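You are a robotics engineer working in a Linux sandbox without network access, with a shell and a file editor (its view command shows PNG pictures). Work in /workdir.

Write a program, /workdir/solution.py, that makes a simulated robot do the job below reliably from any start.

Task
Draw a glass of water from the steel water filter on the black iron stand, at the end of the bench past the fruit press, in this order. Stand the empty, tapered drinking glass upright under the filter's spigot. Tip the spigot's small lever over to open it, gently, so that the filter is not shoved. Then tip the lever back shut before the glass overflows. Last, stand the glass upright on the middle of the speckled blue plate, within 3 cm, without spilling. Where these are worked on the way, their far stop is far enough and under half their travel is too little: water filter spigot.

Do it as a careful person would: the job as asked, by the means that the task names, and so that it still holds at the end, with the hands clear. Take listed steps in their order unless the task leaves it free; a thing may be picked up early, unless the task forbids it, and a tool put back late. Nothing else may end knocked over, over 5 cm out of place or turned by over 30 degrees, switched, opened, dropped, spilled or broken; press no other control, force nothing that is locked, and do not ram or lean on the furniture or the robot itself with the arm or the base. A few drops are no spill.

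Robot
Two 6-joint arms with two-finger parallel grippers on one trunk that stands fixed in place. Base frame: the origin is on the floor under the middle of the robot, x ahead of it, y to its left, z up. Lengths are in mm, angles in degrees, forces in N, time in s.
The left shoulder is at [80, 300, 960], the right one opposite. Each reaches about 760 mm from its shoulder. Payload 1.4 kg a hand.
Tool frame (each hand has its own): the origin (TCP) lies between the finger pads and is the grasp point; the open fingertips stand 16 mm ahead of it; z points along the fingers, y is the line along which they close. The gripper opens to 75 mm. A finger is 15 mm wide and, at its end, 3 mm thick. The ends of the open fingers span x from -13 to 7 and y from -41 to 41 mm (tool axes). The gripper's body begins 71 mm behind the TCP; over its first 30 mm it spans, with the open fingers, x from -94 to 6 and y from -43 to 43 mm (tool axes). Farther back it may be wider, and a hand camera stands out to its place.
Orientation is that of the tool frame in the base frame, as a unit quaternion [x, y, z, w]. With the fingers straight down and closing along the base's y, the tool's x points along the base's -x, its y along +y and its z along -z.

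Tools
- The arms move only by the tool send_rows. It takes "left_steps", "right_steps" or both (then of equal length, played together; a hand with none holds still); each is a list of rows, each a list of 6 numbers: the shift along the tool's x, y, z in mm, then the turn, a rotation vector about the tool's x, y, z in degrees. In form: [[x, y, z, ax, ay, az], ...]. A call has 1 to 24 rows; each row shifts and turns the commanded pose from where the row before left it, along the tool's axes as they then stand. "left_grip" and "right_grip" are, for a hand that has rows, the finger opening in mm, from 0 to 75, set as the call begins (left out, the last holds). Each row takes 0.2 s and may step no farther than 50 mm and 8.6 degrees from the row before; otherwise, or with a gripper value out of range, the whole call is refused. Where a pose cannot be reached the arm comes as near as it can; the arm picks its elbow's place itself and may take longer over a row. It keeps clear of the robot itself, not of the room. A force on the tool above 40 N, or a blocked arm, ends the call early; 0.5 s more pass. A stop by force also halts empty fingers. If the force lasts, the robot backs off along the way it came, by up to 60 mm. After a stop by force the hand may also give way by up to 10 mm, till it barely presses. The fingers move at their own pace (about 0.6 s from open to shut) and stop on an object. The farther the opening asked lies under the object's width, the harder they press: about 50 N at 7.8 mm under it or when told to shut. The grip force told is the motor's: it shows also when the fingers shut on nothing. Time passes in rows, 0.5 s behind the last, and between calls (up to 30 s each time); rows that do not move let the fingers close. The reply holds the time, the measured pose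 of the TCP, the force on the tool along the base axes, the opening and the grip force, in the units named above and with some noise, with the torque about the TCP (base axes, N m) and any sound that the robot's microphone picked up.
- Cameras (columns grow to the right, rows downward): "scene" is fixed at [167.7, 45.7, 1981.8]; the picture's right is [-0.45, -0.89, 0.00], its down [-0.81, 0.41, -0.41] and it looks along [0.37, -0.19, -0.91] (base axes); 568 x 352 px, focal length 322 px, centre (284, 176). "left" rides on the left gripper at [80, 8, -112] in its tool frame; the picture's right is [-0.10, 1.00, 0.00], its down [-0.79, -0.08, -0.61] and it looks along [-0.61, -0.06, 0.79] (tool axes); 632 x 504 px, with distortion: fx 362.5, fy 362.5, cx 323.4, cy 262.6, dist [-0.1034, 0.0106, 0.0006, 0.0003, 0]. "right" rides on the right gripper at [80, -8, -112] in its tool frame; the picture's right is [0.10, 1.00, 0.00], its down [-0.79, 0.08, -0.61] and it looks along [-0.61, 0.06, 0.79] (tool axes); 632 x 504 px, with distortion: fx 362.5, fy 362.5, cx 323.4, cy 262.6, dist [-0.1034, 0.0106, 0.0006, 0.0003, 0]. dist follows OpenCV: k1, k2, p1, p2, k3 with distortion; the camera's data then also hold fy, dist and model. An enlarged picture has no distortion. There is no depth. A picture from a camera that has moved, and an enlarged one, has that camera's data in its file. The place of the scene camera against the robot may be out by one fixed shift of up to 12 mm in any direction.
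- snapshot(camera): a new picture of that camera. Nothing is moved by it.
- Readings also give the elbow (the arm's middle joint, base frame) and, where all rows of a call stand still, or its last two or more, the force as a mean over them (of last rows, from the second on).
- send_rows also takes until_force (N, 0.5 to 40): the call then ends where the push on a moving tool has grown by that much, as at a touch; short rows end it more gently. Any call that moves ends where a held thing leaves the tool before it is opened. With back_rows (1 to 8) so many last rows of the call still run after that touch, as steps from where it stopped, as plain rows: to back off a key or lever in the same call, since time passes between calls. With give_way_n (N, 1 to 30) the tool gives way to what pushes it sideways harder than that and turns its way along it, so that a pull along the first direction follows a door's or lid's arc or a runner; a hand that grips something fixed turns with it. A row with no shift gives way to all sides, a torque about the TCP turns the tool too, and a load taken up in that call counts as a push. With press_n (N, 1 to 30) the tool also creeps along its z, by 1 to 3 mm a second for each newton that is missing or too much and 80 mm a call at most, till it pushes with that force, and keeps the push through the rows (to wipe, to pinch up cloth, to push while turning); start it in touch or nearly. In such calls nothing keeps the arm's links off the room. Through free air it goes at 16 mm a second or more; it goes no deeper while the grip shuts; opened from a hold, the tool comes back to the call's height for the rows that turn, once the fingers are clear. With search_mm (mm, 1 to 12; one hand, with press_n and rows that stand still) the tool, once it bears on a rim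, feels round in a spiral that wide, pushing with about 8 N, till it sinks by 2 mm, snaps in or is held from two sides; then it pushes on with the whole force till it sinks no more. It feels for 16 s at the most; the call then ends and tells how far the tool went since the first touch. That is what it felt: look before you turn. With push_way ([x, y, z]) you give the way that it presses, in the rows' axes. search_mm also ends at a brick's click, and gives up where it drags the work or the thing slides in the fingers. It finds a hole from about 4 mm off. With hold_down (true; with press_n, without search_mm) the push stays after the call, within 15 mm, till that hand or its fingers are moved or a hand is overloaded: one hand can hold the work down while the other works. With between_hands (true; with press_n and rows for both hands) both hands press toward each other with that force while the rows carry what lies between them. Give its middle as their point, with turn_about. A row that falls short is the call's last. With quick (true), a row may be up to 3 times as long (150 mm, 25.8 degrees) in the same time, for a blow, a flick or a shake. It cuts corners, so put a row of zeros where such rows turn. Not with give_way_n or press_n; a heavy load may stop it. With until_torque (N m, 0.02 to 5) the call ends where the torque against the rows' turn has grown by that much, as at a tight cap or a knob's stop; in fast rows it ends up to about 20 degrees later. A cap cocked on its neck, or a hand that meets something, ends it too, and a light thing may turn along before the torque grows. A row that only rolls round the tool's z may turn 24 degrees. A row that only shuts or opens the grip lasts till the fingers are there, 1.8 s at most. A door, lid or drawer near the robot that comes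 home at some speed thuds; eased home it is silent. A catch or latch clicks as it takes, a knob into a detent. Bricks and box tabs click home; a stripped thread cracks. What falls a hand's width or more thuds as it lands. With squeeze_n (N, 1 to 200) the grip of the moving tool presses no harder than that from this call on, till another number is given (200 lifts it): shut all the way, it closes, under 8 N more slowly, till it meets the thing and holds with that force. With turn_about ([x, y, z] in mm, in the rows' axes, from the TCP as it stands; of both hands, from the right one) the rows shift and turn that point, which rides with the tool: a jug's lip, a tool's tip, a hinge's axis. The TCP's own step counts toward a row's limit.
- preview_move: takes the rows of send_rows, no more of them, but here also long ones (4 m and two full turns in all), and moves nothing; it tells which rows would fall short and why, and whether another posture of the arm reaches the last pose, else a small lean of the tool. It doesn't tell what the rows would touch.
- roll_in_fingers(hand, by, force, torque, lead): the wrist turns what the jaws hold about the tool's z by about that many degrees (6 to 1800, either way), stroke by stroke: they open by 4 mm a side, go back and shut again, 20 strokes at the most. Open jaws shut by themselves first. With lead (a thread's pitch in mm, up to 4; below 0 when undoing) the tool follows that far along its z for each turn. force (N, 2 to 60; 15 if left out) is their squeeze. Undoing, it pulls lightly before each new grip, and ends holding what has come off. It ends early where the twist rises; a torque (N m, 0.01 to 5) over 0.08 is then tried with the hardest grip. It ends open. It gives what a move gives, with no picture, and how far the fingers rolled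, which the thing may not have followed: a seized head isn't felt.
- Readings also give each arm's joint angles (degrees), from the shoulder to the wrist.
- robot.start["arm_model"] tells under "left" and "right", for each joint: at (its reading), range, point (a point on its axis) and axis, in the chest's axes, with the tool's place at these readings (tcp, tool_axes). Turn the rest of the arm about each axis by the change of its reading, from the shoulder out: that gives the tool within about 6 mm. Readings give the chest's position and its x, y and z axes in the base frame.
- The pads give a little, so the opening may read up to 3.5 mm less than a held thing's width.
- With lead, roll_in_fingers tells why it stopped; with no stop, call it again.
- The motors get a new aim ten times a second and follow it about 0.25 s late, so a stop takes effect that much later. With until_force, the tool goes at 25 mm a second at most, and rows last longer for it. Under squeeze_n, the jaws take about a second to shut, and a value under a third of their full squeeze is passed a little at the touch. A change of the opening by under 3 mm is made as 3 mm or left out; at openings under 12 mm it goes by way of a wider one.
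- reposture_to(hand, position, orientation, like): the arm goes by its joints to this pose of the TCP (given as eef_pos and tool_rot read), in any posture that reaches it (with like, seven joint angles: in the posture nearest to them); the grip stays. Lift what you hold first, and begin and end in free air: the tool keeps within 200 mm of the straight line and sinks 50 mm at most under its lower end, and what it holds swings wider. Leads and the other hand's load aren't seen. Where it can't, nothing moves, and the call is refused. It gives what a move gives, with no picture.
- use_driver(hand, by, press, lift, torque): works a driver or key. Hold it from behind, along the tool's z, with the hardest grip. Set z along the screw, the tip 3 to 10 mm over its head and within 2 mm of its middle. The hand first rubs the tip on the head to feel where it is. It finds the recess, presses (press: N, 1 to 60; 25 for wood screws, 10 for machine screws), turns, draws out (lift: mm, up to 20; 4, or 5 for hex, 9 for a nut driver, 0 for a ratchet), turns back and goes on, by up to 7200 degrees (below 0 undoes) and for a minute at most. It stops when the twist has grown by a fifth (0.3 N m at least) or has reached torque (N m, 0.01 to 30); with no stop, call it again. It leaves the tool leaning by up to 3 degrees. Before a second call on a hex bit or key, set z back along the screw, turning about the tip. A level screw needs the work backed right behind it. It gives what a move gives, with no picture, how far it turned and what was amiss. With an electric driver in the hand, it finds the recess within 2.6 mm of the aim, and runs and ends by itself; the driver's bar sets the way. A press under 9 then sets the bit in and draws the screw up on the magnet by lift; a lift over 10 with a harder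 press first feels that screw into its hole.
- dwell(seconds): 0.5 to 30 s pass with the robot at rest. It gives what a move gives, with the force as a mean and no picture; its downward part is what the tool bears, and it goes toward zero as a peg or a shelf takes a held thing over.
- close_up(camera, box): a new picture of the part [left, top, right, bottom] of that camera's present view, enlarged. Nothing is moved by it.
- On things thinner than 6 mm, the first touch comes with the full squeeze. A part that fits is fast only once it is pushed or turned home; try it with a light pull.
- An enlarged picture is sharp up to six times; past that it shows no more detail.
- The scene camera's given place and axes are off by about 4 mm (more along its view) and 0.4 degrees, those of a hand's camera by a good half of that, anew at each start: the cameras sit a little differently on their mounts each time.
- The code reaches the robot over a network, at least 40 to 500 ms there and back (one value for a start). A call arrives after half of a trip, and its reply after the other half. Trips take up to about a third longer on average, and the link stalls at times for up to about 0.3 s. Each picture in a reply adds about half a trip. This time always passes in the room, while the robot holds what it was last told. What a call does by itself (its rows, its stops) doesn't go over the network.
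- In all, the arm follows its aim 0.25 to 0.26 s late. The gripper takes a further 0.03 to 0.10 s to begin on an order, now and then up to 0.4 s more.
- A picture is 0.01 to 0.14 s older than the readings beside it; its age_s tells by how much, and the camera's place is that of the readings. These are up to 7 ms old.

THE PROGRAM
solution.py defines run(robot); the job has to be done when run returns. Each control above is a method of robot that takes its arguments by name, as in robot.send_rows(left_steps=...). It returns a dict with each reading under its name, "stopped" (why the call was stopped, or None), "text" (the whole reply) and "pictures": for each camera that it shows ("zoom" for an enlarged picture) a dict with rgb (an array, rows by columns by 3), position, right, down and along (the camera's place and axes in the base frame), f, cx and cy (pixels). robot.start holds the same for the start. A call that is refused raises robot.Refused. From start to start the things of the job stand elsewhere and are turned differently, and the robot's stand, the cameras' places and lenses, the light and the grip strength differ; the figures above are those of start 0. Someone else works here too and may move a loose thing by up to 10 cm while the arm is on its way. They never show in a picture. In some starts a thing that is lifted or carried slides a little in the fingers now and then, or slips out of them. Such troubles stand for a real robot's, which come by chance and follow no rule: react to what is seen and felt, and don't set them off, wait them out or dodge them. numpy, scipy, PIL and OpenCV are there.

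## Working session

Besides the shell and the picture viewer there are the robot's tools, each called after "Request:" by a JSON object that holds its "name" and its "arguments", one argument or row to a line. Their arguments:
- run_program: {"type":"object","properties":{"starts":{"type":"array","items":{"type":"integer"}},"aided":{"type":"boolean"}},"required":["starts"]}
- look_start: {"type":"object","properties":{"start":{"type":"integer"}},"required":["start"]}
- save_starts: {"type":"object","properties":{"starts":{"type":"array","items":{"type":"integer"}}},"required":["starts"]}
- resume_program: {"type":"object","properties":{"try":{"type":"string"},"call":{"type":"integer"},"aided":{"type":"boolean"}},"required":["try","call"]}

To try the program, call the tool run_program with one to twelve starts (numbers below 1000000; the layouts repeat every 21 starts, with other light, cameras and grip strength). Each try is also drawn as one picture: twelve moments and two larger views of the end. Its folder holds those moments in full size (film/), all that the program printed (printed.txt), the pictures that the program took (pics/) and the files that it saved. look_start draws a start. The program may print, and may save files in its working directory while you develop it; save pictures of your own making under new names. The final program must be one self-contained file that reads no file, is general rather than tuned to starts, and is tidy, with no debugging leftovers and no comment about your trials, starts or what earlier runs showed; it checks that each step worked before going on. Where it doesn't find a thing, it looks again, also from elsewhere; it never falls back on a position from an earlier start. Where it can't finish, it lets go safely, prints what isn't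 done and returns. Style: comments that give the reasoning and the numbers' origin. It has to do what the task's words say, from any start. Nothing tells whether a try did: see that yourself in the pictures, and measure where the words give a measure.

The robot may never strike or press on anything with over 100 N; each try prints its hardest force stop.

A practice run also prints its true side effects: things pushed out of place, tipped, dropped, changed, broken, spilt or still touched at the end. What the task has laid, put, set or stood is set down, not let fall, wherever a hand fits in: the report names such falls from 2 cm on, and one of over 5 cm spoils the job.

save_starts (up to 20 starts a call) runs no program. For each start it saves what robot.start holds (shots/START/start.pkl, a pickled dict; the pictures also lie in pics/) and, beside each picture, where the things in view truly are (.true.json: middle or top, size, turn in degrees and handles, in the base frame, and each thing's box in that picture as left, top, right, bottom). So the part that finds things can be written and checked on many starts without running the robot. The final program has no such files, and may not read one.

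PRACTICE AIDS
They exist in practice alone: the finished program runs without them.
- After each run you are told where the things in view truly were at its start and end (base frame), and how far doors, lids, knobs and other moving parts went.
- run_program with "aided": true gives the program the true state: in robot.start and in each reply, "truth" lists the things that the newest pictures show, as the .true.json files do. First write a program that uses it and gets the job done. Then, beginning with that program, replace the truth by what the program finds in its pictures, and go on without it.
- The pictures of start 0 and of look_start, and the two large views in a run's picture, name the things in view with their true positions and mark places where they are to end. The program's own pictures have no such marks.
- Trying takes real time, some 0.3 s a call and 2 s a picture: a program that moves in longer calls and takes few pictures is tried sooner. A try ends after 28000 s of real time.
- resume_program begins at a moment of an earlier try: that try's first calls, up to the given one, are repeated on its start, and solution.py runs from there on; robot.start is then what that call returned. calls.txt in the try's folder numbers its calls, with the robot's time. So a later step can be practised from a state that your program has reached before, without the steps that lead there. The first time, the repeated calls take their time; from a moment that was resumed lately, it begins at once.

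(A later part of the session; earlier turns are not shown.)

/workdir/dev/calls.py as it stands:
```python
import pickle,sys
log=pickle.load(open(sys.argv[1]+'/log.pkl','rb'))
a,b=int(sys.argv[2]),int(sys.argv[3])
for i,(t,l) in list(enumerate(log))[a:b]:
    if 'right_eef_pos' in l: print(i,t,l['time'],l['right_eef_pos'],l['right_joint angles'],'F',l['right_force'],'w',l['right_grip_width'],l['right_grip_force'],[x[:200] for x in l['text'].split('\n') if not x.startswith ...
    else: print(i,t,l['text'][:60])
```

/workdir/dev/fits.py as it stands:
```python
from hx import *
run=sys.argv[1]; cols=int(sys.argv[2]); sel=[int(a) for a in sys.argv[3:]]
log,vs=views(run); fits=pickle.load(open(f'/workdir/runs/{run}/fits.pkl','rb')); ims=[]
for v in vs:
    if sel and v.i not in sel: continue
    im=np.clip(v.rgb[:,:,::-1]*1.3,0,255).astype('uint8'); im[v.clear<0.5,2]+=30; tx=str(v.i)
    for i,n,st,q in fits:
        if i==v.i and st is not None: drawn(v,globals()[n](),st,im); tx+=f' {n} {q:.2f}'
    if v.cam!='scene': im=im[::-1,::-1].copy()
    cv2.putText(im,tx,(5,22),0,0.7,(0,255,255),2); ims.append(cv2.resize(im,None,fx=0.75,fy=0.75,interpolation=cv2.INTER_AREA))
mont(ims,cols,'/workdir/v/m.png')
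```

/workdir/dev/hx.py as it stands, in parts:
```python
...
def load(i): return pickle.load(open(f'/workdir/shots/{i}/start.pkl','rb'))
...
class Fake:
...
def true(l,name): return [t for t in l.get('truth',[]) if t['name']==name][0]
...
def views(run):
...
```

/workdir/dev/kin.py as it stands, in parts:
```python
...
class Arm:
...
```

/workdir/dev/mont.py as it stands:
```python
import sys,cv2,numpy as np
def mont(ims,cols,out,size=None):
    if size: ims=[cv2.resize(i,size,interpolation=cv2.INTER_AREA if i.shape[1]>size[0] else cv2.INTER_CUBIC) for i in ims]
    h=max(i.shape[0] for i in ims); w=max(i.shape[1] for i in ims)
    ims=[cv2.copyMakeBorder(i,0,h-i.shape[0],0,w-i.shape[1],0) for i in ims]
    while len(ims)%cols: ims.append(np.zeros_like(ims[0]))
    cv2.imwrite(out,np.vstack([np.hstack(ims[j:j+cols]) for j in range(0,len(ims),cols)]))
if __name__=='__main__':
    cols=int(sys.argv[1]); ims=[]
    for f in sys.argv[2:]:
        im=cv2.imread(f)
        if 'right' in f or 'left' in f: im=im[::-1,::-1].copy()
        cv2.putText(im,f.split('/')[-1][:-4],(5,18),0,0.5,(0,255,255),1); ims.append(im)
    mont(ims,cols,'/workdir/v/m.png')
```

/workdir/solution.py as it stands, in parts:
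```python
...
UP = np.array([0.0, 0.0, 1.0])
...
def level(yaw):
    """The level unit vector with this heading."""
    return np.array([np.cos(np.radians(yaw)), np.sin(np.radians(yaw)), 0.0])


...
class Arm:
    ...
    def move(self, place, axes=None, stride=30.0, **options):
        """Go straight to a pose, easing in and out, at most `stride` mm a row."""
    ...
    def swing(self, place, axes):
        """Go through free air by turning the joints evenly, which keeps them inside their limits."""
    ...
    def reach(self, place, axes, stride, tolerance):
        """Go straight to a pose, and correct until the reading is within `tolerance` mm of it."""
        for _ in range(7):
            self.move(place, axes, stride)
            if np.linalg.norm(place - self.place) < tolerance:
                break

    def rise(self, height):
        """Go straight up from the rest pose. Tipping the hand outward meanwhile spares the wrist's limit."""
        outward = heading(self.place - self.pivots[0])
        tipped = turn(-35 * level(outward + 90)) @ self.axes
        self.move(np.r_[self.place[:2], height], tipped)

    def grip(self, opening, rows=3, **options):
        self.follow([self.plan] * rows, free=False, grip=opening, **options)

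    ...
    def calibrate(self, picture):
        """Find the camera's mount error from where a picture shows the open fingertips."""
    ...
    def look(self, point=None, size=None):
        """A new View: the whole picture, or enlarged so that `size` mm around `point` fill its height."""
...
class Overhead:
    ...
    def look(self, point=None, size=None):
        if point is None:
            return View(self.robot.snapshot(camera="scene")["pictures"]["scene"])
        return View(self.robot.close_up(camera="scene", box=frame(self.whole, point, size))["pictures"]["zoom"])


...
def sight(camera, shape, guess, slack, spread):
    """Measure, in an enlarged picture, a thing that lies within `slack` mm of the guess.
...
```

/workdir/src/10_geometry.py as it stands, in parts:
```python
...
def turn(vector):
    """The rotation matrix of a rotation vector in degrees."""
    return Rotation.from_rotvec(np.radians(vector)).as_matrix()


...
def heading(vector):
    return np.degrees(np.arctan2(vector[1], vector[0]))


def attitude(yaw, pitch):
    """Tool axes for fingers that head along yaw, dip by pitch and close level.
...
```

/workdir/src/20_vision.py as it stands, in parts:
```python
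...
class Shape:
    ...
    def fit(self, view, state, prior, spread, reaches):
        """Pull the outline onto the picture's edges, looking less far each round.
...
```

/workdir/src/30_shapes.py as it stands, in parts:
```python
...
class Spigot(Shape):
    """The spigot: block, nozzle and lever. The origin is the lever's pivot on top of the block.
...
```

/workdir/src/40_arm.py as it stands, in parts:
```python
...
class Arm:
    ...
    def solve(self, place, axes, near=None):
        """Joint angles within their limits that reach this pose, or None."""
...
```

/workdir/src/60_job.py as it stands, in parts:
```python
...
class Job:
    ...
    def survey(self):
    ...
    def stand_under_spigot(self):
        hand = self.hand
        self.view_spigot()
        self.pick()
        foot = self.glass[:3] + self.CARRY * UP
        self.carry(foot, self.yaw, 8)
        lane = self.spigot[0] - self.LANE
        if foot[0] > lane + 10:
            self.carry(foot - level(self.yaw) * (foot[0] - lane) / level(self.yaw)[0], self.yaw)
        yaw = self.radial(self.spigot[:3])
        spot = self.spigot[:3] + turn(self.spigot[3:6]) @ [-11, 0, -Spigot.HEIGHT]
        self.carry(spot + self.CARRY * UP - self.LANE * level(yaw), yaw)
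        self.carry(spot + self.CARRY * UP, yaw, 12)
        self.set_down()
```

```bash
cd /workdir; cat runs/012_start0/printed.txt | tail -45; python dev/calls.py runs/012_start0 40 90 | cut -c1-260; ls runs/012_start0 runs/012_start0/film
```

```text
  [1] scene Spigot [ 703.2 -471.6 1086.3    0.     0.    -0.2  -25. ] q 0.88 true [ 695. -450. 1106.] -0.0 err [  8.2 -21.6 -19.7]
  [4] right Spigot [ 703.3 -456.7 1104.6    3.6   -0.1   -2.   -25. ] q 0.97 true [ 695. -450. 1106.] -0.0 err [ 8.3 -6.7 -1.4]
  [7] right Glass [ 551.9 -144.5  907.3    2.5    2.     0. ] q 0.93 true [ 553. -144.  910.] 0 err [-1.1 -0.5 -2.7]
  [9] right Glass [ 554.5 -141.4  905.6    3.6    1.6    0. ] q 0.89 true [ 553. -144.  910.] 0 err [ 1.5  2.6 -4.4]
  [11] right Glass [ 554.3 -140.2  906.4    3.7    1.6    0. ] q 0.84 true [ 553. -144.  910.] 0 err [ 1.3  3.8 -3.6]
  [13] right Glass [ 552.9 -137.5  907.2    4.6    2.2    0. ] q 0.89 true [ 553. -144.  910.] 0 err [-0.1  6.5 -2.8]
  [18] right Glass [ 554.3 -140.2  928.5    5.4    1.6   -0. ] q 0.86 true [ 553. -146.  929.] 1 err [ 1.3  5.8 -0.5]
  [21] right Glass [ 559.4 -413.7  928.9    5.4   -0.1    0. ] q 0.90 true [ 556. -419.  929.] 2 err [ 3.4  5.3 -0.1]
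  [23] right Glass [ 694.2 -444.4  930.4    5.3   -0.6    0. ] q 0.93 true [ 690. -453.  930.] 2 err [4.2 8.6 0.4]
  [32] right Glass [ 696.2 -450.1  907.2    3.5   -0.4    0. ] q 1.00 true [ 693. -451.  910.] 0 err [ 3.2  0.9 -2.8]
  [39] right Spigot [ 703.8 -450.7 1104.4    3.5   -2.    -1.1  -25. ] q 0.92 true [ 695. -450. 1106.] -0.0 err [ 8.8 -0.7 -1.6]
  [43] right Spigot [ 702.8 -451.3 1105.2    3.5   -2.1   -1.1  -25. ] q 0.96 true [ 695. -450. 1106.] -0.0 err [ 7.8 -1.3 -0.8]
  [45] right Spigot [ 702.4 -452.  1104.9    3.6   -2.    -1.3  -25. ] q 0.97 true [ 695. -450. 1106.] -0.0 err [ 7.4 -2.  -1.1]
at 81.3 [-7.2 -0.6 -1.3] F [10.8 -0.6  1.7] w 37.8 (-0.0, [695.0, -450.0, 1106.0]) []
straddled 83.3 [-7.1 -0.9 -1.6] F [ 5.5 -0.5  1.2] w 20.3 (-0.0, [695.0, -450.0, 1106.0]) []
push -4 84.5 [-5.9  1.6  6. ] F [-8.7  0.4 -3.2] w 20.3 (-0.0, [695.0, -450.0, 1106.0]) []
push -1 85.6 [-1.7  2.   1.9] F [-10.    0.5  -3.8] w 20.3 (0.0, [695.0, -450.0, 1106.0]) []
push 2 86.7 [-0.6  1.3  2.2] F [-7.8  0.3 -1.9] w 20.3 (0.5, [695.0, -450.0, 1106.0]) []
push 5 87.8 [1.3 0.3 2.3] F [-8.5  0.5 -2.1] w 20.3 (0.6, [695.0, -450.0, 1106.0]) []
push 8 88.9 [ 3.4 -1.   3. ] F [-9.5  0.2 -3.1] w 20.3 (0.8, [695.0, -450.0, 1106.0]) []
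push 11 90.1 [ 5.5 -2.5  3.2] F [-13.6   1.1  -5.6] w 20.3 (1.1, [695.0, -450.0, 1106.0]) []
push 14 91.2 [ 6.9 -3.4  3.9] F [-9.   0.5 -3.5] w 20.3 (1.3, [695.0, -450.0, 1106.0]) []
push 17 92.3 [13.2 -2.9  6.9] F [-8.9  0.  -2.8] w 20.3 (0.5, [695.0, -450.0, 1106.0]) []
wait 93.9 [13.6 -2.4  7. ] F [-6.6  0.1 -2.2] w 20.3 (0.5, [695.0, -450.0, 1106.0]) []
wait 95.1 [13.3 -2.2  7. ] F [-6.4  0.8 -2.3] w 20.3 (0.5, [695.0, -450.0, 1106.0]) []
wait 96.3 [13.3 -2.1  7. ] F [-7.  -0.3 -2.5] w 20.3 (0.5, [695.0, -450.0, 1106.0]) []
pull 0 97.4 [ 4.1 -1.7  6.8] F [ 9.1 -2.5  3.6] w 20.3 (-0.0, [695.0, -450.0, 1106.0]) []
pull -6 98.5 [-3.3 -2.  -5.3] F [13.3 -0.5  4.1] w 20.3 (-0.0, [695.0, -450.0, 1106.0]) []
pull -9 99.6 [-5.5 -0.6 -4.3] F [ 9.5 -0.7  1.9] w 20.3 (-0.0, [695.0, -450.0, 1106.0]) []
pull -12 100.7 [-7.9  0.8 -3.4] F [ 9.8 -0.5  2. ] w 20.3 (-0.0, [695.0, -450.0, 1106.0]) []
pull -15 101.8 [-10.4   2.4  -2.9] F [ 9.5 -1.4  3.1] w 20.3 (-0.0, [695.0, -450.0, 1106.0]) []
pull -18 103.0 [-12.9   2.8  -2.4] F [ 8.4 -1.   2.1] w 20.3 (-0.0, [695.0, -450.0, 1106.0]) []
open 104.8 [-15.7   2.3  -4. ] F [ 8.4 -1.3  1.2] w 38.2 (-0.0, [695.0, -450.0, 1106.0]) []
  [74] right Spigot [ 702.5 -450.2 1104.8    3.4   -2.3   -1.5  -25.9] q 0.96 true [ 695. -450. 1106.] -0.0 err [ 7.5 -0.2 -1.2]
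40 send_rows 73.6 [677.5, -435.8, 1125.8] [-3.6, 36.9, 0.0, 58.3, 6.0, 128.5, 10.9] F [-5.1, 0.2, -1.2] w 37.8 0.0 []
41 send_rows 74.8 [678.8, -434.2, 1121.6] [-3.6, 36.9, 0.0, 58.9, 5.7, 128.0, 11.3] F [1.2, 0.7, 2.1] w 37.8 0.0 []
42 send_rows 76.1 [678.3, -435.0, 1122.8] [-3.5, 36.9, 0.0, 58.9, 5.4, 128.5, 11.0] F [9.2, -0.3, 2.0] w 37.8 0.1 []
43 close_up 2.09 times; it has an f, cx and cy of its own
44 send_rows 78.3 [691.8, -449.1, 1124.5] [-4.9, 41.9, 0.0, 50.2, 9.2, 127.2, 10.7] F [-7.8, 1.7, -3.7] w 37.8 0.0 []
45 close_up 1.82 times; it has an f, cx and cy of its own
46 send_rows 80.2 [691.8, -449.4, 1122.0] [-5.0, 41.7, 0.0, 50.9, 8.7, 127.1, 11.0] F [1.3, 0.7, 0.0] w 37.8 0.2 []
47 send_rows 81.3 [690.9, -450.3, 1122.6] [-5.0, 41.7, 0.0, 50.9, 8.7, 127.3, 11.0] F [10.8, -0.6, 1.7] w 37.8 0.1 []
48 close_up 3.34 times; it has an f, cx and cy of its own
49 send_rows 83.3 [691.0, -450.6, 1122.3] [-5.1, 41.7, 0.0, 50.9, 8.7, 127.2, 10.9] F [5.5, -0.5, 1.2] w 20.3 0.0 []
50 send_rows 84.5 [692.2, -448.1, 1129.9] [-4.9, 42.1, 0.0, 48.8, 9.9, 127.0, 10.7] F [-8.7, 0.4, -3.2] w 20.3 0.1 []
51 send_rows 85.6 [696.4, -447.7, 1125.8] [-4.8, 43.6, 0.0, 46.7, 11.1, 127.0, 10.7] F [-10.0, 0.5, -3.8] w 20.3 0.1 []
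52 send_rows 86.7 [697.5, -448.4, 1126.1] [-4.8, 44.6, 0.0, 44.7, 12.4, 127.2, 10.6] F [-7.8, 0.3, -1.9] w 20.3 0.2 []
53 send_rows 87.8 [699.4, -449.4, 1126.2] [-4.8, 45.7, 0.0, 42.7, 13.3, 127.6, 10.6] F [-8.5, 0.5, -2.1] w 20.3 0.3 []
54 send_rows 88.9 [701.5, -450.7, 1126.9] [-4.9, 46.9, 0.0, 40.5, 14.2, 127.9, 10.5] F [-9.5, 0.2, -3.1] w 20.3 0.6 []
55 send_rows 90.1 [703.6, -452.2, 1127.1] [-4.9, 48.8, 0.0, 36.7, 16.4, 128.4, 10.5] F [-13.6, 1.1, -5.6] w 20.3 0.2 []
56 send_rows 91.2 [705.0, -453.1, 1127.8] [-4.9, 49.8, 0.0, 34.8, 17.2, 128.5, 10.5] F [-9.0, 0.5, -3.5] w 20.3 0.8 []
57 send_rows 92.3 [711.3, -452.6, 1130.8] [-5.0, 52.4, 0.0, 30.0, 18.7, 127.9, 10.5] F [-8.9, 0.0, -2.8] w 20.3 0.0 []
58 lv 2.07 times; it has an f, cx and cy of its own
59 lv 3.34 times; it has an f, cx and cy of its own
60 lv 93.9 [711.7, -452.1, 1130.9] [-4.9, 52.4, 0.0, 29.9, 18.7, 127.7, 10.5] F [-6.6, 0.1, -2.2] w 20.3 0.1 []
61 lv 3.34 times; it has an f, cx and cy of its own
62 lv 95.1 [711.4, -451.9, 1130.9] [-4.9, 52.4, 0.0, 29.9, 18.7, 127.7, 10.5] F [-6.4, 0.8, -2.3] w 20.3 0.2 []
63 lv 3.34 times; it has an f, cx and cy of its own
64 lv 96.3 [711.4, -451.8, 1130.9] [-4.9, 52.4, 0.0, 29.9, 18.7, 127.7, 10.5] F [-7.0, -0.3, -2.5] w 20.3 0.2 []
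65 send_rows 97.4 [702.2, -451.4, 1130.7] [-5.3, 44.5, 0.0, 45.7, 9.1, 126.3, 10.7] F [9.1, -2.5, 3.6] w 20.3 0.1 []
66 send_rows 98.5 [694.8, -451.7, 1118.6] [-5.3, 42.7, 0.0, 49.8, 9.0, 126.5, 10.7] F [13.3, -0.5, 4.1] w 20.3 0.3 []
67 send_rows 99.6 [692.6, -450.3, 1119.6] [-5.3, 41.5, 0.0, 51.9, 7.8, 126.2, 10.7] F [9.5, -0.7, 1.9] w 20.3 0.1 []
68 send_rows 100.7 [690.2, -448.9, 1120.5] [-5.2, 40.4, 0.0, 53.6, 7.0, 126.0, 10.8] F [9.8, -0.5, 2.0] w 20.3 0.2 []
69 send_rows 101.8 [687.7, -447.3, 1121.0] [-5.1, 39.3, 0.0, 55.5, 6.1, 125.8, 10.9] F [9.5, -1.4, 3.1] w 20.3 0.1 []
70 send_rows 103.0 [685.2, -446.9, 1121.5] [-5.2, 38.4, 0.0, 56.9, 5.4, 125.6, 10.9] F [8.4, -1.0, 2.1] w 20.3 0.7 []
71 lv 3.34 times; it has an f, cx and cy of its own
72 lv 104.8 [682.4, -447.4, 1119.9] [-5.1, 38.0, 0.0, 57.7, 5.5, 126.2, 10.7] F [8.4, -1.3, 1.2] w 38.2 0.0 []
73 lv 106.1 [648.0, -410.4, 1120.7] [-0.8, 28.5, 0.0, 71.8, 1.9, 130.9, 11.5] F [10.3, -0.5, 3.8] w 38.2 0.1 []
74 lv 2.63 times; it has an f, cx and cy of its own
75 lv 3.34 times; it has an f, cx and cy of its own
76 lv taken
77 lv 4.29 times; it has an f, cx and cy of its own
runs/012_start0:
calls.txt
film
film.png
fits.pkl
log.pkl
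pics
printed.txt
solution.py

runs/012_start0/film:
00_0s.png
01_16s.png
02_21s.png
03_35s.png
04_47s.png
05_54s.png
06_67s.png
07_74s.png
08_86s.png
09_96s.png
10_102s.png
11_108s.png
```

```bash
cd /workdir/dev; python fits.py 012_start0 3 45 48 58 59 71 74
```

```text
(no output)
```

View /workdir/v/m.png

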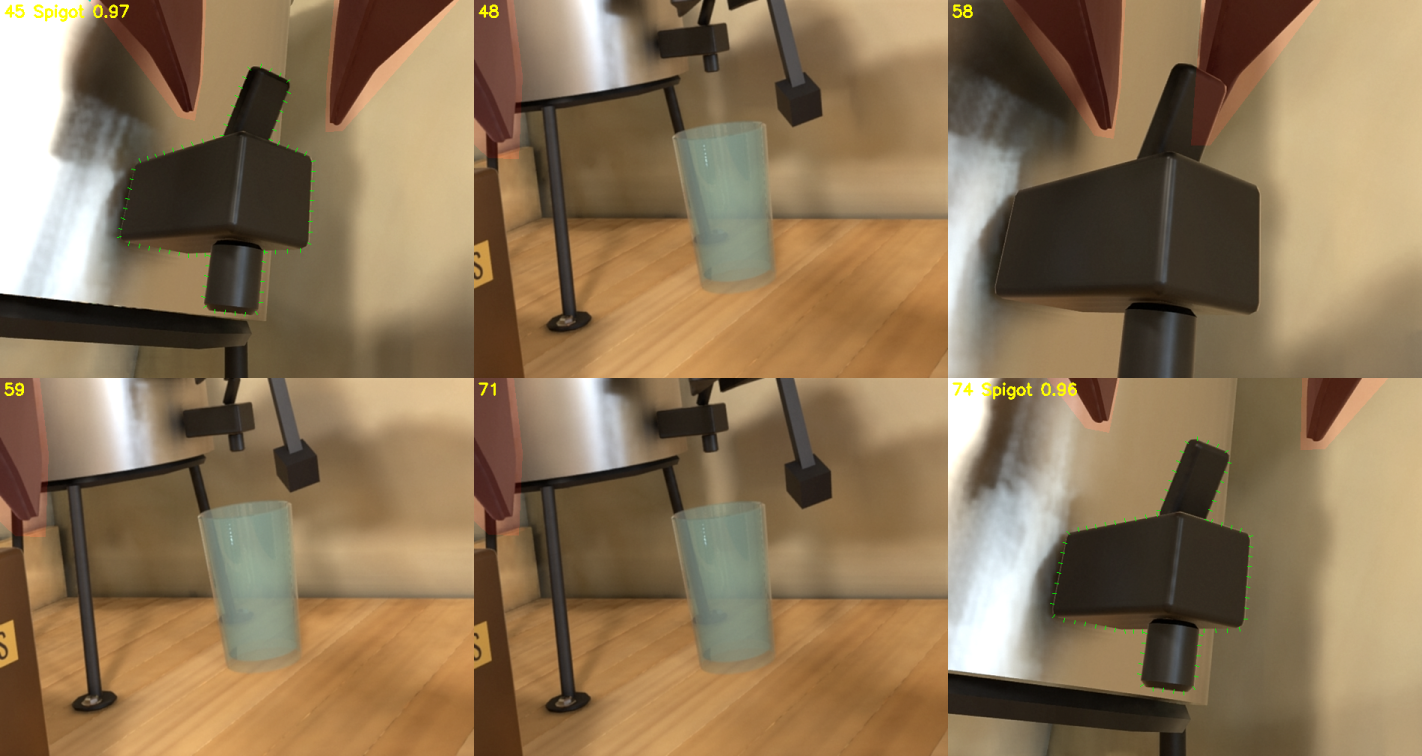

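```bash
cd /workdir/dev; cat > t17.py <<'E'
from hx import *
log,vs=views('012_start0'); fits=pickle.load(open('/workdir/runs/012_start0/fits.pkl','rb'))
S=[f for f in fits if f[0]==45][0][2]
for v in vs:
    if v.i in (45,58,74):
        st,q=Spigot().fit(v,S,S,[10,10,10,2,2,2,20],(3,2,1.5,1,0.7))
        T=turn(st[3:6]); p,A,w=v.hand
        print(v.i,st,q,'tcp in spigot',T.T@(p-st[:3]), 'cam',T.T@(v.origin-st[:3]))
        for z in (15,5,0,-5,-10): print('   lower edge',z,T.T@(p+A@[7,-w/2,z]-st[:3]))
T=turn(S[3:6])
for i in range(47,72):
    l=log[i][1]
    if 'right_eef_pos' in l:
        p=np.array(l['right_eef_pos']); A=Rotation.from_quat(l['right_tool_rot']).as_matrix(); w=l['right_grip_width']
        t=[t for t in l.get('truth',[]) if t['name']=='water filter spigot']
        print(i,[T.T@(p+A@[7,-w/2,z]-S[:3]) for z in (15,5,-5)], t and t[0]['now'])
print([t for t in log[45][1]['truth'] if 'filter' in t['name']])
E
python t17.py; python - <<'E'
import cv2,glob
for f in sorted(glob.glob('/workdir/runs/012_start0/pics/*.png'))[-14:]: print(f)
E
```

```text
45 [ 702.3 -451.8 1104.8    3.3   -2.    -1.5  -26.3] 0.967479674796748 tcp in spigot [-9.9  3.6 19.9] cam [-100.9   75.8  -38.1]
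   lower edge 15 [-12.1 -19.8  10.8]
   lower edge 5 [-19.5 -13.2  12.2]
   lower edge 0 [-23.2  -9.9  13. ]
   lower edge -5 [-26.9  -6.6  13.7]
   lower edge -10 [-30.6  -3.3  14.4]
58 [ 698.9 -447.8 1104.4    3.4   -1.6    0.1  -14.2] 0.32653061224489793 tcp in spigot [13.1 -3.3 26.3] cam [-74.5  72.  -33.1]
   lower edge 15 [ 16.1 -20.3  17.5]
   lower edge 5 [  9.  -13.4  18.7]
   lower edge 0 [ 5.4 -9.9 19.4]
   lower edge -5 [ 1.9 -6.5 20. ]
   lower edge -10 [-1.7 -3.  20.7]
74 [ 702.5 -450.2 1104.8    3.4   -2.3   -1.5  -26. ] 0.9606299212598425 tcp in spigot [-54.9  39.3  15.7] cam [-147.   110.6  -41.1]
   lower edge 15 [-57.3  15.8   6.7]
   lower edge 5 [-64.7  22.4   8.3]
   lower edge 0 [-68.4  25.7   9. ]
   lower edge -5 [-72.1  28.9   9.8]
   lower edge -10 [-75.8  32.2  10.5]
47 [array([-13.4, -20.8,   9. ]), array([-20.7, -14.1,  10.4]), array([-28. ,  -7.5,  11.7])] -0.0
49 [array([ -7.4, -14.6,   8.7]), array([-14.7,  -8. ,  10.1]), array([-22.1,  -1.3,  11.5])] -0.0
50 [array([ -5.8, -11.6,  16.2]), array([-13.2,  -5. ,  17.5]), array([-20.6,   1.6,  18.8])] -0.0
51 [array([ -1.8, -11.4,  11.9]), array([-9.2, -4.8, 13.3]), array([-16.6,   1.8,  14.7])] 0.0
52 [array([ -0.8, -12. ,  12.1]), array([-8.2, -5.4, 13.6]), array([-15.6,   1.2,  15. ])] 0.5
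53 [array([  1. , -13. ,  12.3]), array([-6.3, -6.4, 13.7]), array([-13.6,   0.3,  15.1])] 0.6
54 [array([  3.1, -14.3,  13. ]), array([-4.2, -7.6, 14.4]), array([-11.5,  -0.9,  15.8])] 0.8
55 [array([  5. , -15.8,  13.3]), array([-2.2, -9. , 14.7]), array([-9.4, -2.2, 16.1])] 1.1
56 [array([  6.4, -16.6,  14. ]), array([-0.8, -9.8, 15.4]), array([-8. , -3. , 16.8])] 1.3
57 [array([ 13.1, -15.7,  16.7]), array([ 5.8, -9. , 18.1]), array([-1.5, -2.3, 19.4])] 0.5
60 [array([ 13.6, -15.2,  16.7]), array([ 6.2, -8.5, 18.1]), array([-1.1, -1.8, 19.4])] 0.5
62 [array([ 13.2, -15. ,  16.8]), array([ 5.9, -8.3, 18.1]), array([-1.4, -1.6, 19.4])] 0.5
64 [array([ 13.2, -14.9,  16.8]), array([ 5.9, -8.2, 18.1]), array([-1.4, -1.5, 19.4])] 0.5
65 [array([  4.6, -14.6,  16.9]), array([-2.8, -8. , 18. ]), array([-10.3,  -1.5,  19.2])] -0.0
66 [array([ -3.6, -15.8,   4.9]), array([-11. ,  -9.2,   6.4]), array([-18.4,  -2.7,   7.8])] -0.0
67 [array([ -5.7, -14.4,   5.9]), array([-13.1,  -7.8,   7.3]), array([-20.5,  -1.3,   8.7])] -0.0
68 [array([ -7.9, -12.9,   6.8]), array([-15.4,  -6.4,   8.2]), array([-22.9,   0. ,   9.6])] -0.0
69 [array([-10.4, -11.3,   7.3]), array([-17.9,  -4.9,   8.6]), array([-25.4,   1.6,  10. ])] -0.0
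70 [array([-12.7, -10.9,   7.8]), array([-20.3,  -4.5,   9.2]), array([-27.8,   1.9,  10.5])] -0.0
[{'name': 'spot under the filter spigot', 'top': [685.0, -450.0, 910.0], 'size': [30.0, 30.0], 'yaw': -90.0}, {'name': 'water filter spigot', 'centre': [690.0, -450.0, 1116.0], 'moves': 'turns', 'axis': [0.0, 1.0, 0.0], 'pivot': [695.0, -450.0, 1106.0], 'now': -0.0, 'shut_open': [0.0, 50.0]}, {'name': 'water filter', 'centre': [805.0, -450.0, 1154.0], 'size': [200.0, 250.0, 170.0], 'yaw': -90.0, 'tilt': 0, 'foot_top_z': [1069.0, 1239.0]}, {'name': 'top tank of the filter', 'centre': [830.0, -450.0, 1296.0], 'size': [210.0, 210.0, 128.0], 'yaw': -90.0, 'tilt': 0, 'foot_top_z': [1231.0, 1360.0]}]
/workdir/runs/012_start0/pics/040_zoom.png
/workdir/runs/012_start0/pics/049_zoom.png
/workdir/runs/012_start0/pics/054_zoom.png
/workdir/runs/012_start0/pics/056_zoom.png
/workdir/runs/012_start0/pics/060_zoom.png
/workdir/runs/012_start0/pics/072_zoom.png
/workdir/runs/012_start0/pics/073_zoom.png
/workdir/runs/012_start0/pics/075_zoom.png
/workdir/runs/012_start0/pics/077_zoom.png
/workdir/runs/012_start0/pics/087_zoom.png
/workdir/runs/012_start0/pics/090_zoom.png
/workdir/runs/012_start0/pics/091_zoom.png
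/workdir/runs/012_start0/pics/092_left.png
/workdir/runs/012_start0/pics/094_zoom.png
```

```bash
cd /workdir/dev; cat > t18.py <<'E'
from hx import *
r=Fake(load(0)); R=Arm(r,'right')
print(R.limits.T, R.pivots, R.home[0])
seed=np.array([-3.6,36.9,58.3,6.0,128.5,10.9])
for P in ([695,-450,1106],[695,-500,1106],[595,-450,1106]):
  P=np.array(P,float); rad=heading(P-R.pivots[0]); print(P,rad)
  for yaw in (0,rad,-30):
    for p in (0,10,20,30,35,40,45,50,60):
        a=R.solve(P+[14,0,28],attitude(yaw,p),seed)
        print('  ',round(yaw),p,a)
E
python t18.py; cat kin.py | head -5
```

```text
[[-148.  -88.    2.  -88.    2. -118.]
 [ 173.  118.  175.   88.  178.  118.]] [[  60.  -300.   919.1]
 [  80.  -300.   960. ]
 [ 116.4 -300.  1221.5]
 [ 349.4 -300.1 1124.7]
 [ 389.  -300.1 1050.8]
 [ 349.6 -300.4 1015.4]] [ 305.8 -301.5  884.4]
[ 695. -450. 1106.] -13.290801411285882
   0 0 [-17.3  37.1  64.9 -12.1  72.7   0. ]
   0 10 [-16.9  42.6  46.1  11.7  73.3  -3. ]
   0 20 None
   0 30 None
   0 35 None
   0 40 None
   0 45 None
   0 50 None
   0 60 None
   -13 0 [-12.9  35.6  67.4 -13.   90.4   0. ]
   -13 10 [-12.9  40.6  49.8   9.6  90.4   0.1]
   -13 20 None
   -13 30 None
   -13 35 None
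   -13 40 None
   -13 45 None
   -13 50 None
   -13 60 None
   -30 0 [ -7.5  38.2  63.1 -11.4 112.5   0. ]
   -30 10 [ -8.   44.2  43.4  13.3 111.7   4. ]
   -30 20 None
   -30 30 None
   -30 35 None
   -30 40 None
   -30 45 None
   -30 50 None
   -30 60 None
[ 695. -500. 1106.] -17.482375182121544
   0 0 [-22.5  42.2  56.5  -8.7  67.5   0. ]
   0 10 [-22.1  50.9  31.1  18.8  68.3  -4. ]
   0 20 None
   0 30 None
   0 35 None
   0 40 None
   0 45 None
   0 50 None
   0 60 None
   -17 0 [-17.   39.2  61.5 -10.7  90.5   0. ]
   -17 10 [-17.   45.8  40.7  13.5  90.4   0.1]
   -17 20 None
   -17 30 None
   -17 35 None
   -17 40 None
   -17 45 None
   -17 50 None
   -17 60 None
   -30 0 [-13.   40.9  58.7  -9.6 107.    0. ]
   -30 10 [-13.4  48.4  35.8  16.2 106.4   3. ]
   -30 20 None
   -30 30 None
   -30 35 None
   -30 40 None
   -30 45 None
   -30 50 None
   -30 60 None
[ 595. -450. 1106.] -15.66210634532605
   0 0 [-21.4  14.8  97.4 -22.2  68.6   0. ]
   0 10 [-20.9  16.7  85.5  -1.5  69.4  -3.8]
   0 20 [-20.2  22.1  69.3  19.9  71.1  -7.2]
   0 30 [-19.4  32.9  44.4  44.1  73.3 -10. ]
   0 35 None
   0 40 None
   0 45 None
   0 50 None
   0 60 None
   -16 0 [-15.1  13.1  99.6 -22.7  90.5   0. ]
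   -16 10 [-15.1  14.9  88.   -2.9  90.5   0.1]
   -16 20 [-15.2  20.2  72.2  17.6  90.5   0.2]
   -16 30 [-15.2  30.3  49.   40.7  90.4   0.2]
   -16 35 [-15.2  41.3  26.1  57.6  90.4   0.3]
   -16 40 None
   -16 45 None
   -16 50 None
   -16 60 None
   -30 0 [ -9.4  14.7  97.6 -22.3 110.6   0. ]
   -30 10 [ -9.9  16.5  85.7  -1.6 109.8   3.6]
   -30 20 [-10.5  21.9  69.5  19.7 108.2   6.9]
   -30 30 [-11.4  32.7  44.8  43.8 106.1   9.6]
   -30 35 None
   -30 40 None
   -30 45 None
   -30 50 None
   -30 60 None
import numpy as np, pickle
from scipy.spatial.transform import Rotation as Rot
from scipy.optimize import least_squares
class Arm:
    def __init__(s, start, hand):
```

```bash
cd /workdir/dev; cat > t18.py <<'E'
from hx import *
r=Fake(load(0)); R=Arm(r,'right')
seed=np.array([-3.6,36.9,58.3,6.0,128.5,10.9])
for P in ([695,-450,1106],[695,-500,1106]):
  P=np.array(P,float)
  for p in (-25,-15,-8,0,8):
    print(P[1],p,[(yaw,None if a is None else int(a[2])) for yaw in (-40,-45,-50,-55,-60,-65,-70) for a in [R.solve(P+[18,0,18],attitude(yaw,p),seed)]])
E
python t18.py
cd ..; sed -i 's/\[-11, 0, -Spigot.HEIGHT\]/[-15, 0, -Spigot.HEIGHT]/' src/60_job.py
cat > dev/e8.py <<'E'
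def run(robot):
    job=Job(robot); R,L=job.hand,job.watcher; R.calibrate(robot.start['pictures']['right'])
    job.survey(); R.rise(1090); job.stand_under_spigot()
    S=job.spigot
    L.rise(1090); L.swing(np.array([S[0]-300,20,1130.]),attitude(-58,35))
    def pose(S,x,h=17,p=3,yaw=0):
        T=turn(S[3:6]); return S[:3]+T@[x,0,h],T@attitude(yaw,p)
    R.move(*pose(S,-110),stride=25)
    R.grip(0)
    for x in (-70,-45):
        R.reach(*pose(S,x),8,3)
        S,q=sight(R,Spigot(),S,12,[10,10,10,2,2,2,0])
    L.look(S[:3]-UP*80,280)
    def st(tag):
        l=R.reply; t=true(l,'water filter spigot')
        print(tag,R.time,turn(S[3:6]).T@(R.place-S[:3]),'F',R.force,'w',R.opening,l['right_grip_force'],t and (t['now'],t['pivot']),[x[:160] for x in l['text'].split('\n') if not x.startswith(('left_','right_','time','chest','right joints','left joints'))])
    for x in (-41,-37,-33): R.move(*pose(S,x)); st(f'near {x}')
    for x in range(-30,-2,3):
        R.move(*pose(S,x),free=False); st(f'push {x}')
        if true(R.reply,'water filter spigot')['now']>48: break
    robot.tag='lv'; R.look(S[:3],70); L.look(S[:3]-UP*80,280)
    R.move(*pose(S,-25),free=False,grip=30); st('back')
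    L.look(S[:3]-UP*80,280)
    R.reach(*pose(S,1,h=21),8,2); st('at'); L.look(S[:3]-UP*80,280)
    R.grip(0,squeeze_n=3,rows=1); st('pinch'); R.look(S[:3],70); L.look(S[:3]-UP*80,280)
    for x in range(-2,-30,-3):
        R.move(*pose(S,x,h=21),free=False); st(f'pull {x}')
        if true(R.reply,'water filter spigot')['now']<1: break
    L.look(S[:3]-UP*80,280); R.grip(30); st('open'); R.move(*pose(S,-60)); sight(R,Spigot(),S,12,[10,10,10,2,2,2,20]); L.look(S[:3]-UP*80,280); L.look(); job.overhead.look(S[:3]-UP*100,300)
E
cat src/[1-9]*.py dev/e8.py dev/logger.py > solution.py
```

```text
-450.0 -25 [(-40, 71), (-45, 67), (-50, 61), (-55, 53), (-60, 41), (-65, None), (-70, None)]
-450.0 -15 [(-40, 70), (-45, 65), (-50, 60), (-55, 53), (-60, 43), (-65, 26), (-70, None)]
-450.0 -8 [(-40, 65), (-45, 61), (-50, 55), (-55, 48), (-60, 38), (-65, None), (-70, None)]
-450.0 0 [(-40, 56), (-45, 51), (-50, 44), (-55, 33), (-60, None), (-65, None), (-70, None)]
-450.0 8 [(-40, 39), (-45, 29), (-50, None), (-55, None), (-60, None), (-65, None), (-70, None)]
-500.0 -25 [(-40, 69), (-45, 65), (-50, 59), (-55, 52), (-60, 41), (-65, 16), (-70, None)]
-500.0 -15 [(-40, 67), (-45, 63), (-50, 58), (-55, 51), (-60, 42), (-65, 26), (-70, None)]
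-500.0 -8 [(-40, 62), (-45, 58), (-50, 53), (-55, 46), (-60, 36), (-65, None), (-70, None)]
-500.0 0 [(-40, 52), (-45, 47), (-50, 40), (-55, 29), (-60, None), (-65, None), (-70, None)]
-500.0 8 [(-40, 33), (-45, 18), (-50, None), (-55, None), (-60, None), (-65, None), (-70, None)]
```

Request:
{"name": "run_program", "arguments": {
  "starts": [0],
  "aided": true
}}

```text
start 0: the program crashed; ended at 101 s after 67 calls; force stops 0; side effects: spilled 233 ml or g; something was spilt; picture: runs/013_start0/film.png
truly, at the start (base frame, mm): drinking glass middle [553.0, -144.0, 968.0], turned -28.0 degrees; spot under the filter spigot top [685.0, -450.0, 910.0], turned -90.0 degrees; dinner plate middle [520.0, 86.0, 921.0], turned 23.0 degrees; coffee bean jar middle [500.0, 341.0, 960.0], turned 90.0 degrees; mug middle [471.0, 531.0, 954.0], turned 180.0 degrees; mug middle [610.0, 460.0, 954.0], turned 90.0 degrees; fifth bench cabinet drawer middle [644.0, -230.0, 755.0], slid to 0.0 (shut 0.0, open 410.0); fourth bench cabinet top drawer middle [644.0, 510.0, 755.0], slid to 0.0 (shut 0.0, open 410.0); dent corn jar middle [500.0, 671.0, 960.0], turned 90.0 degrees; coffee mill crank middle [675.0, 150.0, 1073.0], turned to 0.0 degrees (shut 0.0, open 360.0)
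truly, at the end (base frame, mm): drinking glass middle [690.0, -452.0, 968.0], turned -57.0 degrees; spot under the filter spigot top [685.0, -450.0, 910.0], turned -90.0 degrees; water filter spigot middle [699.0, -450.0, 1116.0], turned to 49.7 degrees (shut 0.0, open 50.0); dinner plate middle [520.0, 86.0, 921.0], turned 23.0 degrees; water filter middle [804.0, -450.0, 1154.0], turned -90.0 degrees; top tank of the filter middle [830.0, -450.0, 1296.0], turned -90.0 degrees; coffee mill crank middle [675.0, 150.0, 1073.0], turned to 0.0 degrees (shut 0.0, open 360.0); coffee bean jar middle [500.0, 341.0, 960.0], turned 90.0 degrees; fruit press lever middle [801.0, -120.0, 1276.0], turned to 0.0 degrees (shut 0.0, open 75.0); fifth bench cabinet drawer middle [644.0, -230.0, 755.0], slid to 0.0 (shut 0.0, open 410.0)
truly, parts that move: fifth bench cabinet drawer slides from 0 (shut) to 410 (open) mm: 0 at the start, 0 to 0 on the way, 0 at the end; fourth bench cabinet top drawer slides from 0 (shut) to 410 (open) mm: 0 at the start, 0 to 0 on the way, 0 at the end; coffee mill crank turns from 0 (shut) to 360 (open) degrees: 0 at the start, 0 to 0 on the way, 0 at the end; water filter spigot turns from 0 (shut) to 50 (open) degrees: -0 at the start, -0 to 50 on the way, 49.7 at the end; baseboard heater thermostat dial turns from 0 (shut) to 240 (open) degrees: 0 at the start, 0 to 0 on the way, 0 at the end; fruit press lever turns from 0 (shut) to 75 (open) degrees: 0 at the start, 0 to 0 on the way, 0 at the end; grain mill crank turns from 0 (shut) to 360 (open) degrees: 0 at the start, 0 to 0 on the way, 0 at the end
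.3  17.1] F [-2.2  0.2 -0.3] w 0.0 28.8 (-0.0, [695.0, -450.0, 1106.0]) []
near -37 76.8 [-36.5  -1.   16.7] F [-6.1  1.2 -0.8] w 0.0 28.8 (-0.0, [695.0, -450.0, 1106.0]) []
near -33 77.9 [-32.6  -0.1  13.9] F [-9.5  4.2 -3.5] w 0.0 29.2 (-0.0, [695.0, -450.0, 1106.0]) []
push -30 79.0 [-31.7  -0.3  16.7] F [-9.1  2.2 -3. ] w 0.0 28.4 (0.8, [695.0, -450.0, 1106.0]) []
push -27 80.1 [-30.1   1.1  17.1] F [-9.1  2.2 -2.5] w 0.0 29.3 (2.6, [695.0, -450.0, 1106.0]) []
push -24 81.2 [-28.1   1.3  18.1] F [-9.7  2.4 -2.5] w 0.0 29.0 (8.6, [695.0, -450.0, 1106.0]) []
push -21 82.3 [-24.2   1.1  19.6] F [-6.4  1.5 -2. ] w 0.0 28.7 (19.7, [695.0, -450.0, 1106.0]) []
push -18 83.5 [-19.3   0.6  17. ] F [-6.3  1.5 -2.4] w 0.0 28.8 (50.0, [695.0, -450.0, 1106.0]) ['heard: click']
back 85.2 [-23.3  -2.    8.3] F [ 7.  -1.2  1.2] w 30.0 0.1 (50.0, [695.0, -450.0, 1106.0]) []
at 88.5 [ 1.7  0.7 19.9] F [-6.4  1.1 -2.7] w 30.0 0.1 (50.0, [695.0, -450.0, 1106.0]) []
pinch 90.9 [ 1.8  0.5 20.3] F [-7.4  1.9  0.2] w 12.1 4.6 (50.0, [695.0, -450.0, 1106.0]) []
pull -2 92.6 [ 0.6 -2.3 21.2] F [ 8.9 -2.1  2.1] w 12.1 4.8 (49.6, [695.0, -450.0, 1106.0]) []
pull -5 93.7 [ 0.1 -2.4 21.3] F [ 9.7 -2.2  1.9] w 12.1 4.6 (48.5, [695.0, -450.0, 1106.0]) []
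pull -8 94.8 [-2.3 -2.4 21.2] F [11.7 -2.5  2.5] w 12.1 5.0 (47.3, [695.0, -450.0, 1106.0]) []
pull -11 95.9 [-4.8 -2.4 20.8] F [10.9 -1.9  1.3] w 12.1 5.0 (47.3, [695.0, -450.0, 1106.0]) []
pull -14 97.0 [-7.9 -2.3 20.8] F [10.8 -2.8  1. ] w 12.1 5.0 (47.1, [695.0, -450.0, 1106.0]) []
pull -17 98.1 [-10.5  -2.2  20.3] F [10.9 -1.8  1.8] w 12.1 5.2 (47.2, [695.0, -450.0, 1106.0]) []
pull -20 99.2 [-14.   -2.2  20. ] F [ 9.5 -2.2  1.7] w 12.1 5.4 (48.7, [694.0, -450.0, 1106.0]) []
Traceback (most recent call last):
  File "solution.py", line 754, in run
    try: _run(_R)
         ~~~~^^^^
  File "solution.py", line 725, in run
    R.move(*pose(S,x,h=21),free=False); st(f'pull {x}')
    ~~~~~~^^^^^^^^^^^^^^^^^^^^^^^^^^^^
  File "solution.py", line 458, in move
    self.follow(path[1:], **options)
    ~~~~~~~~~~~^^^^^^^^^^^^^^^^^^^^^
  File "solution.py", line 443, in follow
    raise Stopped(stopped)
<run_path>.Stopped: stopped in row 2 (right hand): the held thing left the tool; the commanded pose is now the measured one
```

```bash
cd /workdir/dev; python - <<'E'
from hx import *
log,vs=views('013_start0')
print([(v.i,v.cam,v.time) for v in vs][-9:])
print(log[-3][1]['text'][-600:])
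print([t for t in log[-2][1]['truth'] if 'glass' in t['name']])
E
python fits.py 013_start0 3 $(python -c "
from hx import *
log,vs=views('013_start0'); print(*[v.i for v in vs][-6:])"); tail -22 ../runs/013_start0/calls.txt | cut -c1-100
```

```text
[(38, 'right', 70.9), (40, 'right', 73.6), (41, 'left', 73.6), (50, 'right', 83.5), (51, 'left', 83.5), (53, 'left', 85.2), (56, 'left', 88.5), (58, 'right', 90.9), (59, 'left', 90.9)]
ft_grip_width: 74.9
left_grip_force: 0.1
left_joint angles: [33.5, 5.0, 0.0, 79.6, 43.0, 70.4, -14.7]
left_elbow: [96.1, 276.0, 1223.0]
right_eef_pos: [692.8, -449.4, 1124.2]
right_tool_rot: [0.027, 0.724, 0.016, 0.689]
right_force: [10.9, -1.8, 1.8]
right_moment: [0.05, 0.06, -0.01]
right_grip_width: 12.1
right_grip_force: 5.2
right_joint angles: [-17.7, 33.6, 0.0, 70.1, -10.7, 73.1, 2.6]
right_elbow: [218.0, -351.0, 1180.1]
right joints allow a turn about the tool's z of: [110.0, -120.0]
chest position: [0.1, -0.0, 960.0]
chest axes: [[1.0, 0.0, -0.0001], [0.0, 1.0, 0.0], [0.0001, 0.0, 1.0]]
[{'name': 'drinking glass', 'centre': [690.0, -452.0, 968.0], 'size': [72.0, 68.0, 115.0], 'yaw': -57.0, 'tilt': 0, 'foot_top_z': [910.0, 1025.0]}]
46 80.1 s send_rows
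47 81.2 s send_rows
48 82.3 s send_rows
49 83.5 s send_rows
50 83.6 s close_up
51 83.9 s close_up
52 85.2 s send_rows
53 85.3 s close_up
54 87.3 s send_rows
55 88.5 s send_rows
56 88.7 s close_up
57 90.9 s send_rows
58 91.0 s close_up
59 91.4 s close_up
60 92.6 s send_rows
61 93.7 s send_rows
62 94.8 s send_rows
63 95.9 s send_rows
64 97.0 s send_rows
65 98.1 s send_rows
66 99.2 s send_rows
67 101.3 s send_rows
```

View /workdir/v/m.png

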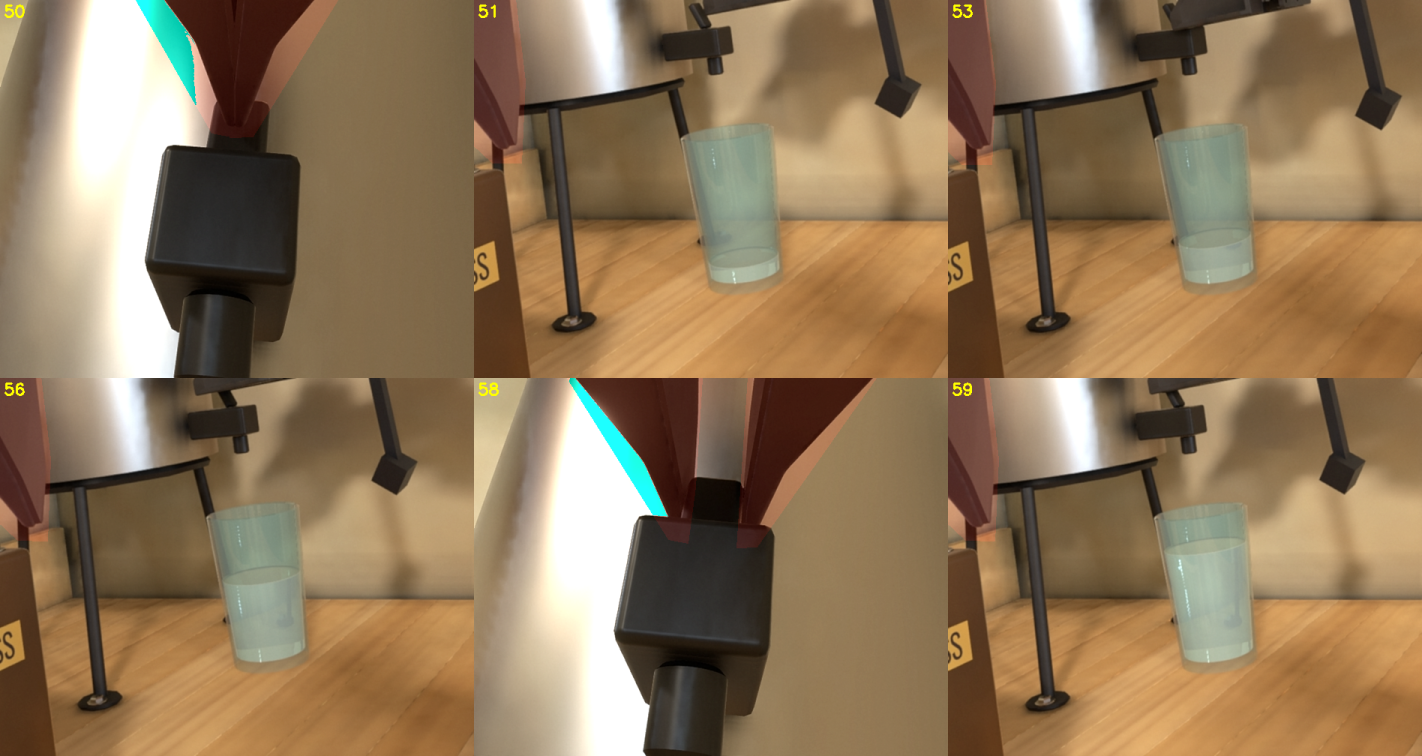

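```bash
cd /workdir; cat > dev/e9.py <<'E'
def run(robot):
    job=Job(robot); R,L=job.hand,job.watcher; R.calibrate(robot.start['pictures']['right'])
    job.survey(); R.rise(1090); job.stand_under_spigot()
    S=job.spigot
    L.rise(1090); L.swing(np.array([S[0]-300,20,1090.]),attitude(-58,35)); L.move(np.array([S[0]-300,20,1010.]))
    def pose(S,back,x,h=13,p=-3,yaw=-52):
        T=turn(S[3:6]); return S[:3]+T@([x,0,h]-back*level(yaw)),T@attitude(yaw,p)
    R.move(*pose(S,110,-20,h=22,yaw=-35),stride=25)
    R.grip(38)
    for back in (60,28):
        R.reach(*pose(S,back,-8,h=21),10,3)
        S,q=sight(R,Spigot(),S,12,[10,10,10,2,2,2,0])
    def st(tag):
        l=R.reply; t=true(l,'water filter spigot')
        print(tag,R.time,turn(S[3:6]).T@(R.place-S[:3]),'F',R.force,'w',R.opening,l['right_grip_force'],t and (t['now'],t['pivot']),[x[:160] for x in l['text'].split('\n') if not x.startswith(('left_','right_','time','chest','right joints','left joints'))])
    R.reach(*pose(S,0,-9,h=19),8,3); st('over')
    S,q=sight(R,Spigot(),S,12,[10,10,10,2,2,2,0])
    R.reach(*pose(S,0,-9),4,2); st('at')
    R.grip(17); st('straddled')
    robot.tag='lv'; R.look(S[:3],70); L.look(S[:3]-UP*80,280)
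    R.move(*pose(S,0,13),stride=5,free=False); st('pushed')
    R.look(S[:3],70); L.look(S[:3]-UP*80,280)
    robot.dwell(seconds=3); L.look(S[:3]-UP*80,280)
    R.move(*pose(S,0,-16),stride=8,free=False); st('pulled')
    R.look(S[:3],70); L.look(S[:3]-UP*80,280)
    R.grip(38); st('open'); R.move(*pose(S,60,-10,h=22)); sight(R,Spigot(),S,12,[10,10,10,2,2,2,20]); L.look(S[:3]-UP*80,280); L.look(); job.overhead.look(S[:3]-UP*100,300); st('end')
E
cat src/[1-9]*.py dev/e9.py dev/logger.py > solution.py
```

```text
(no output)
```

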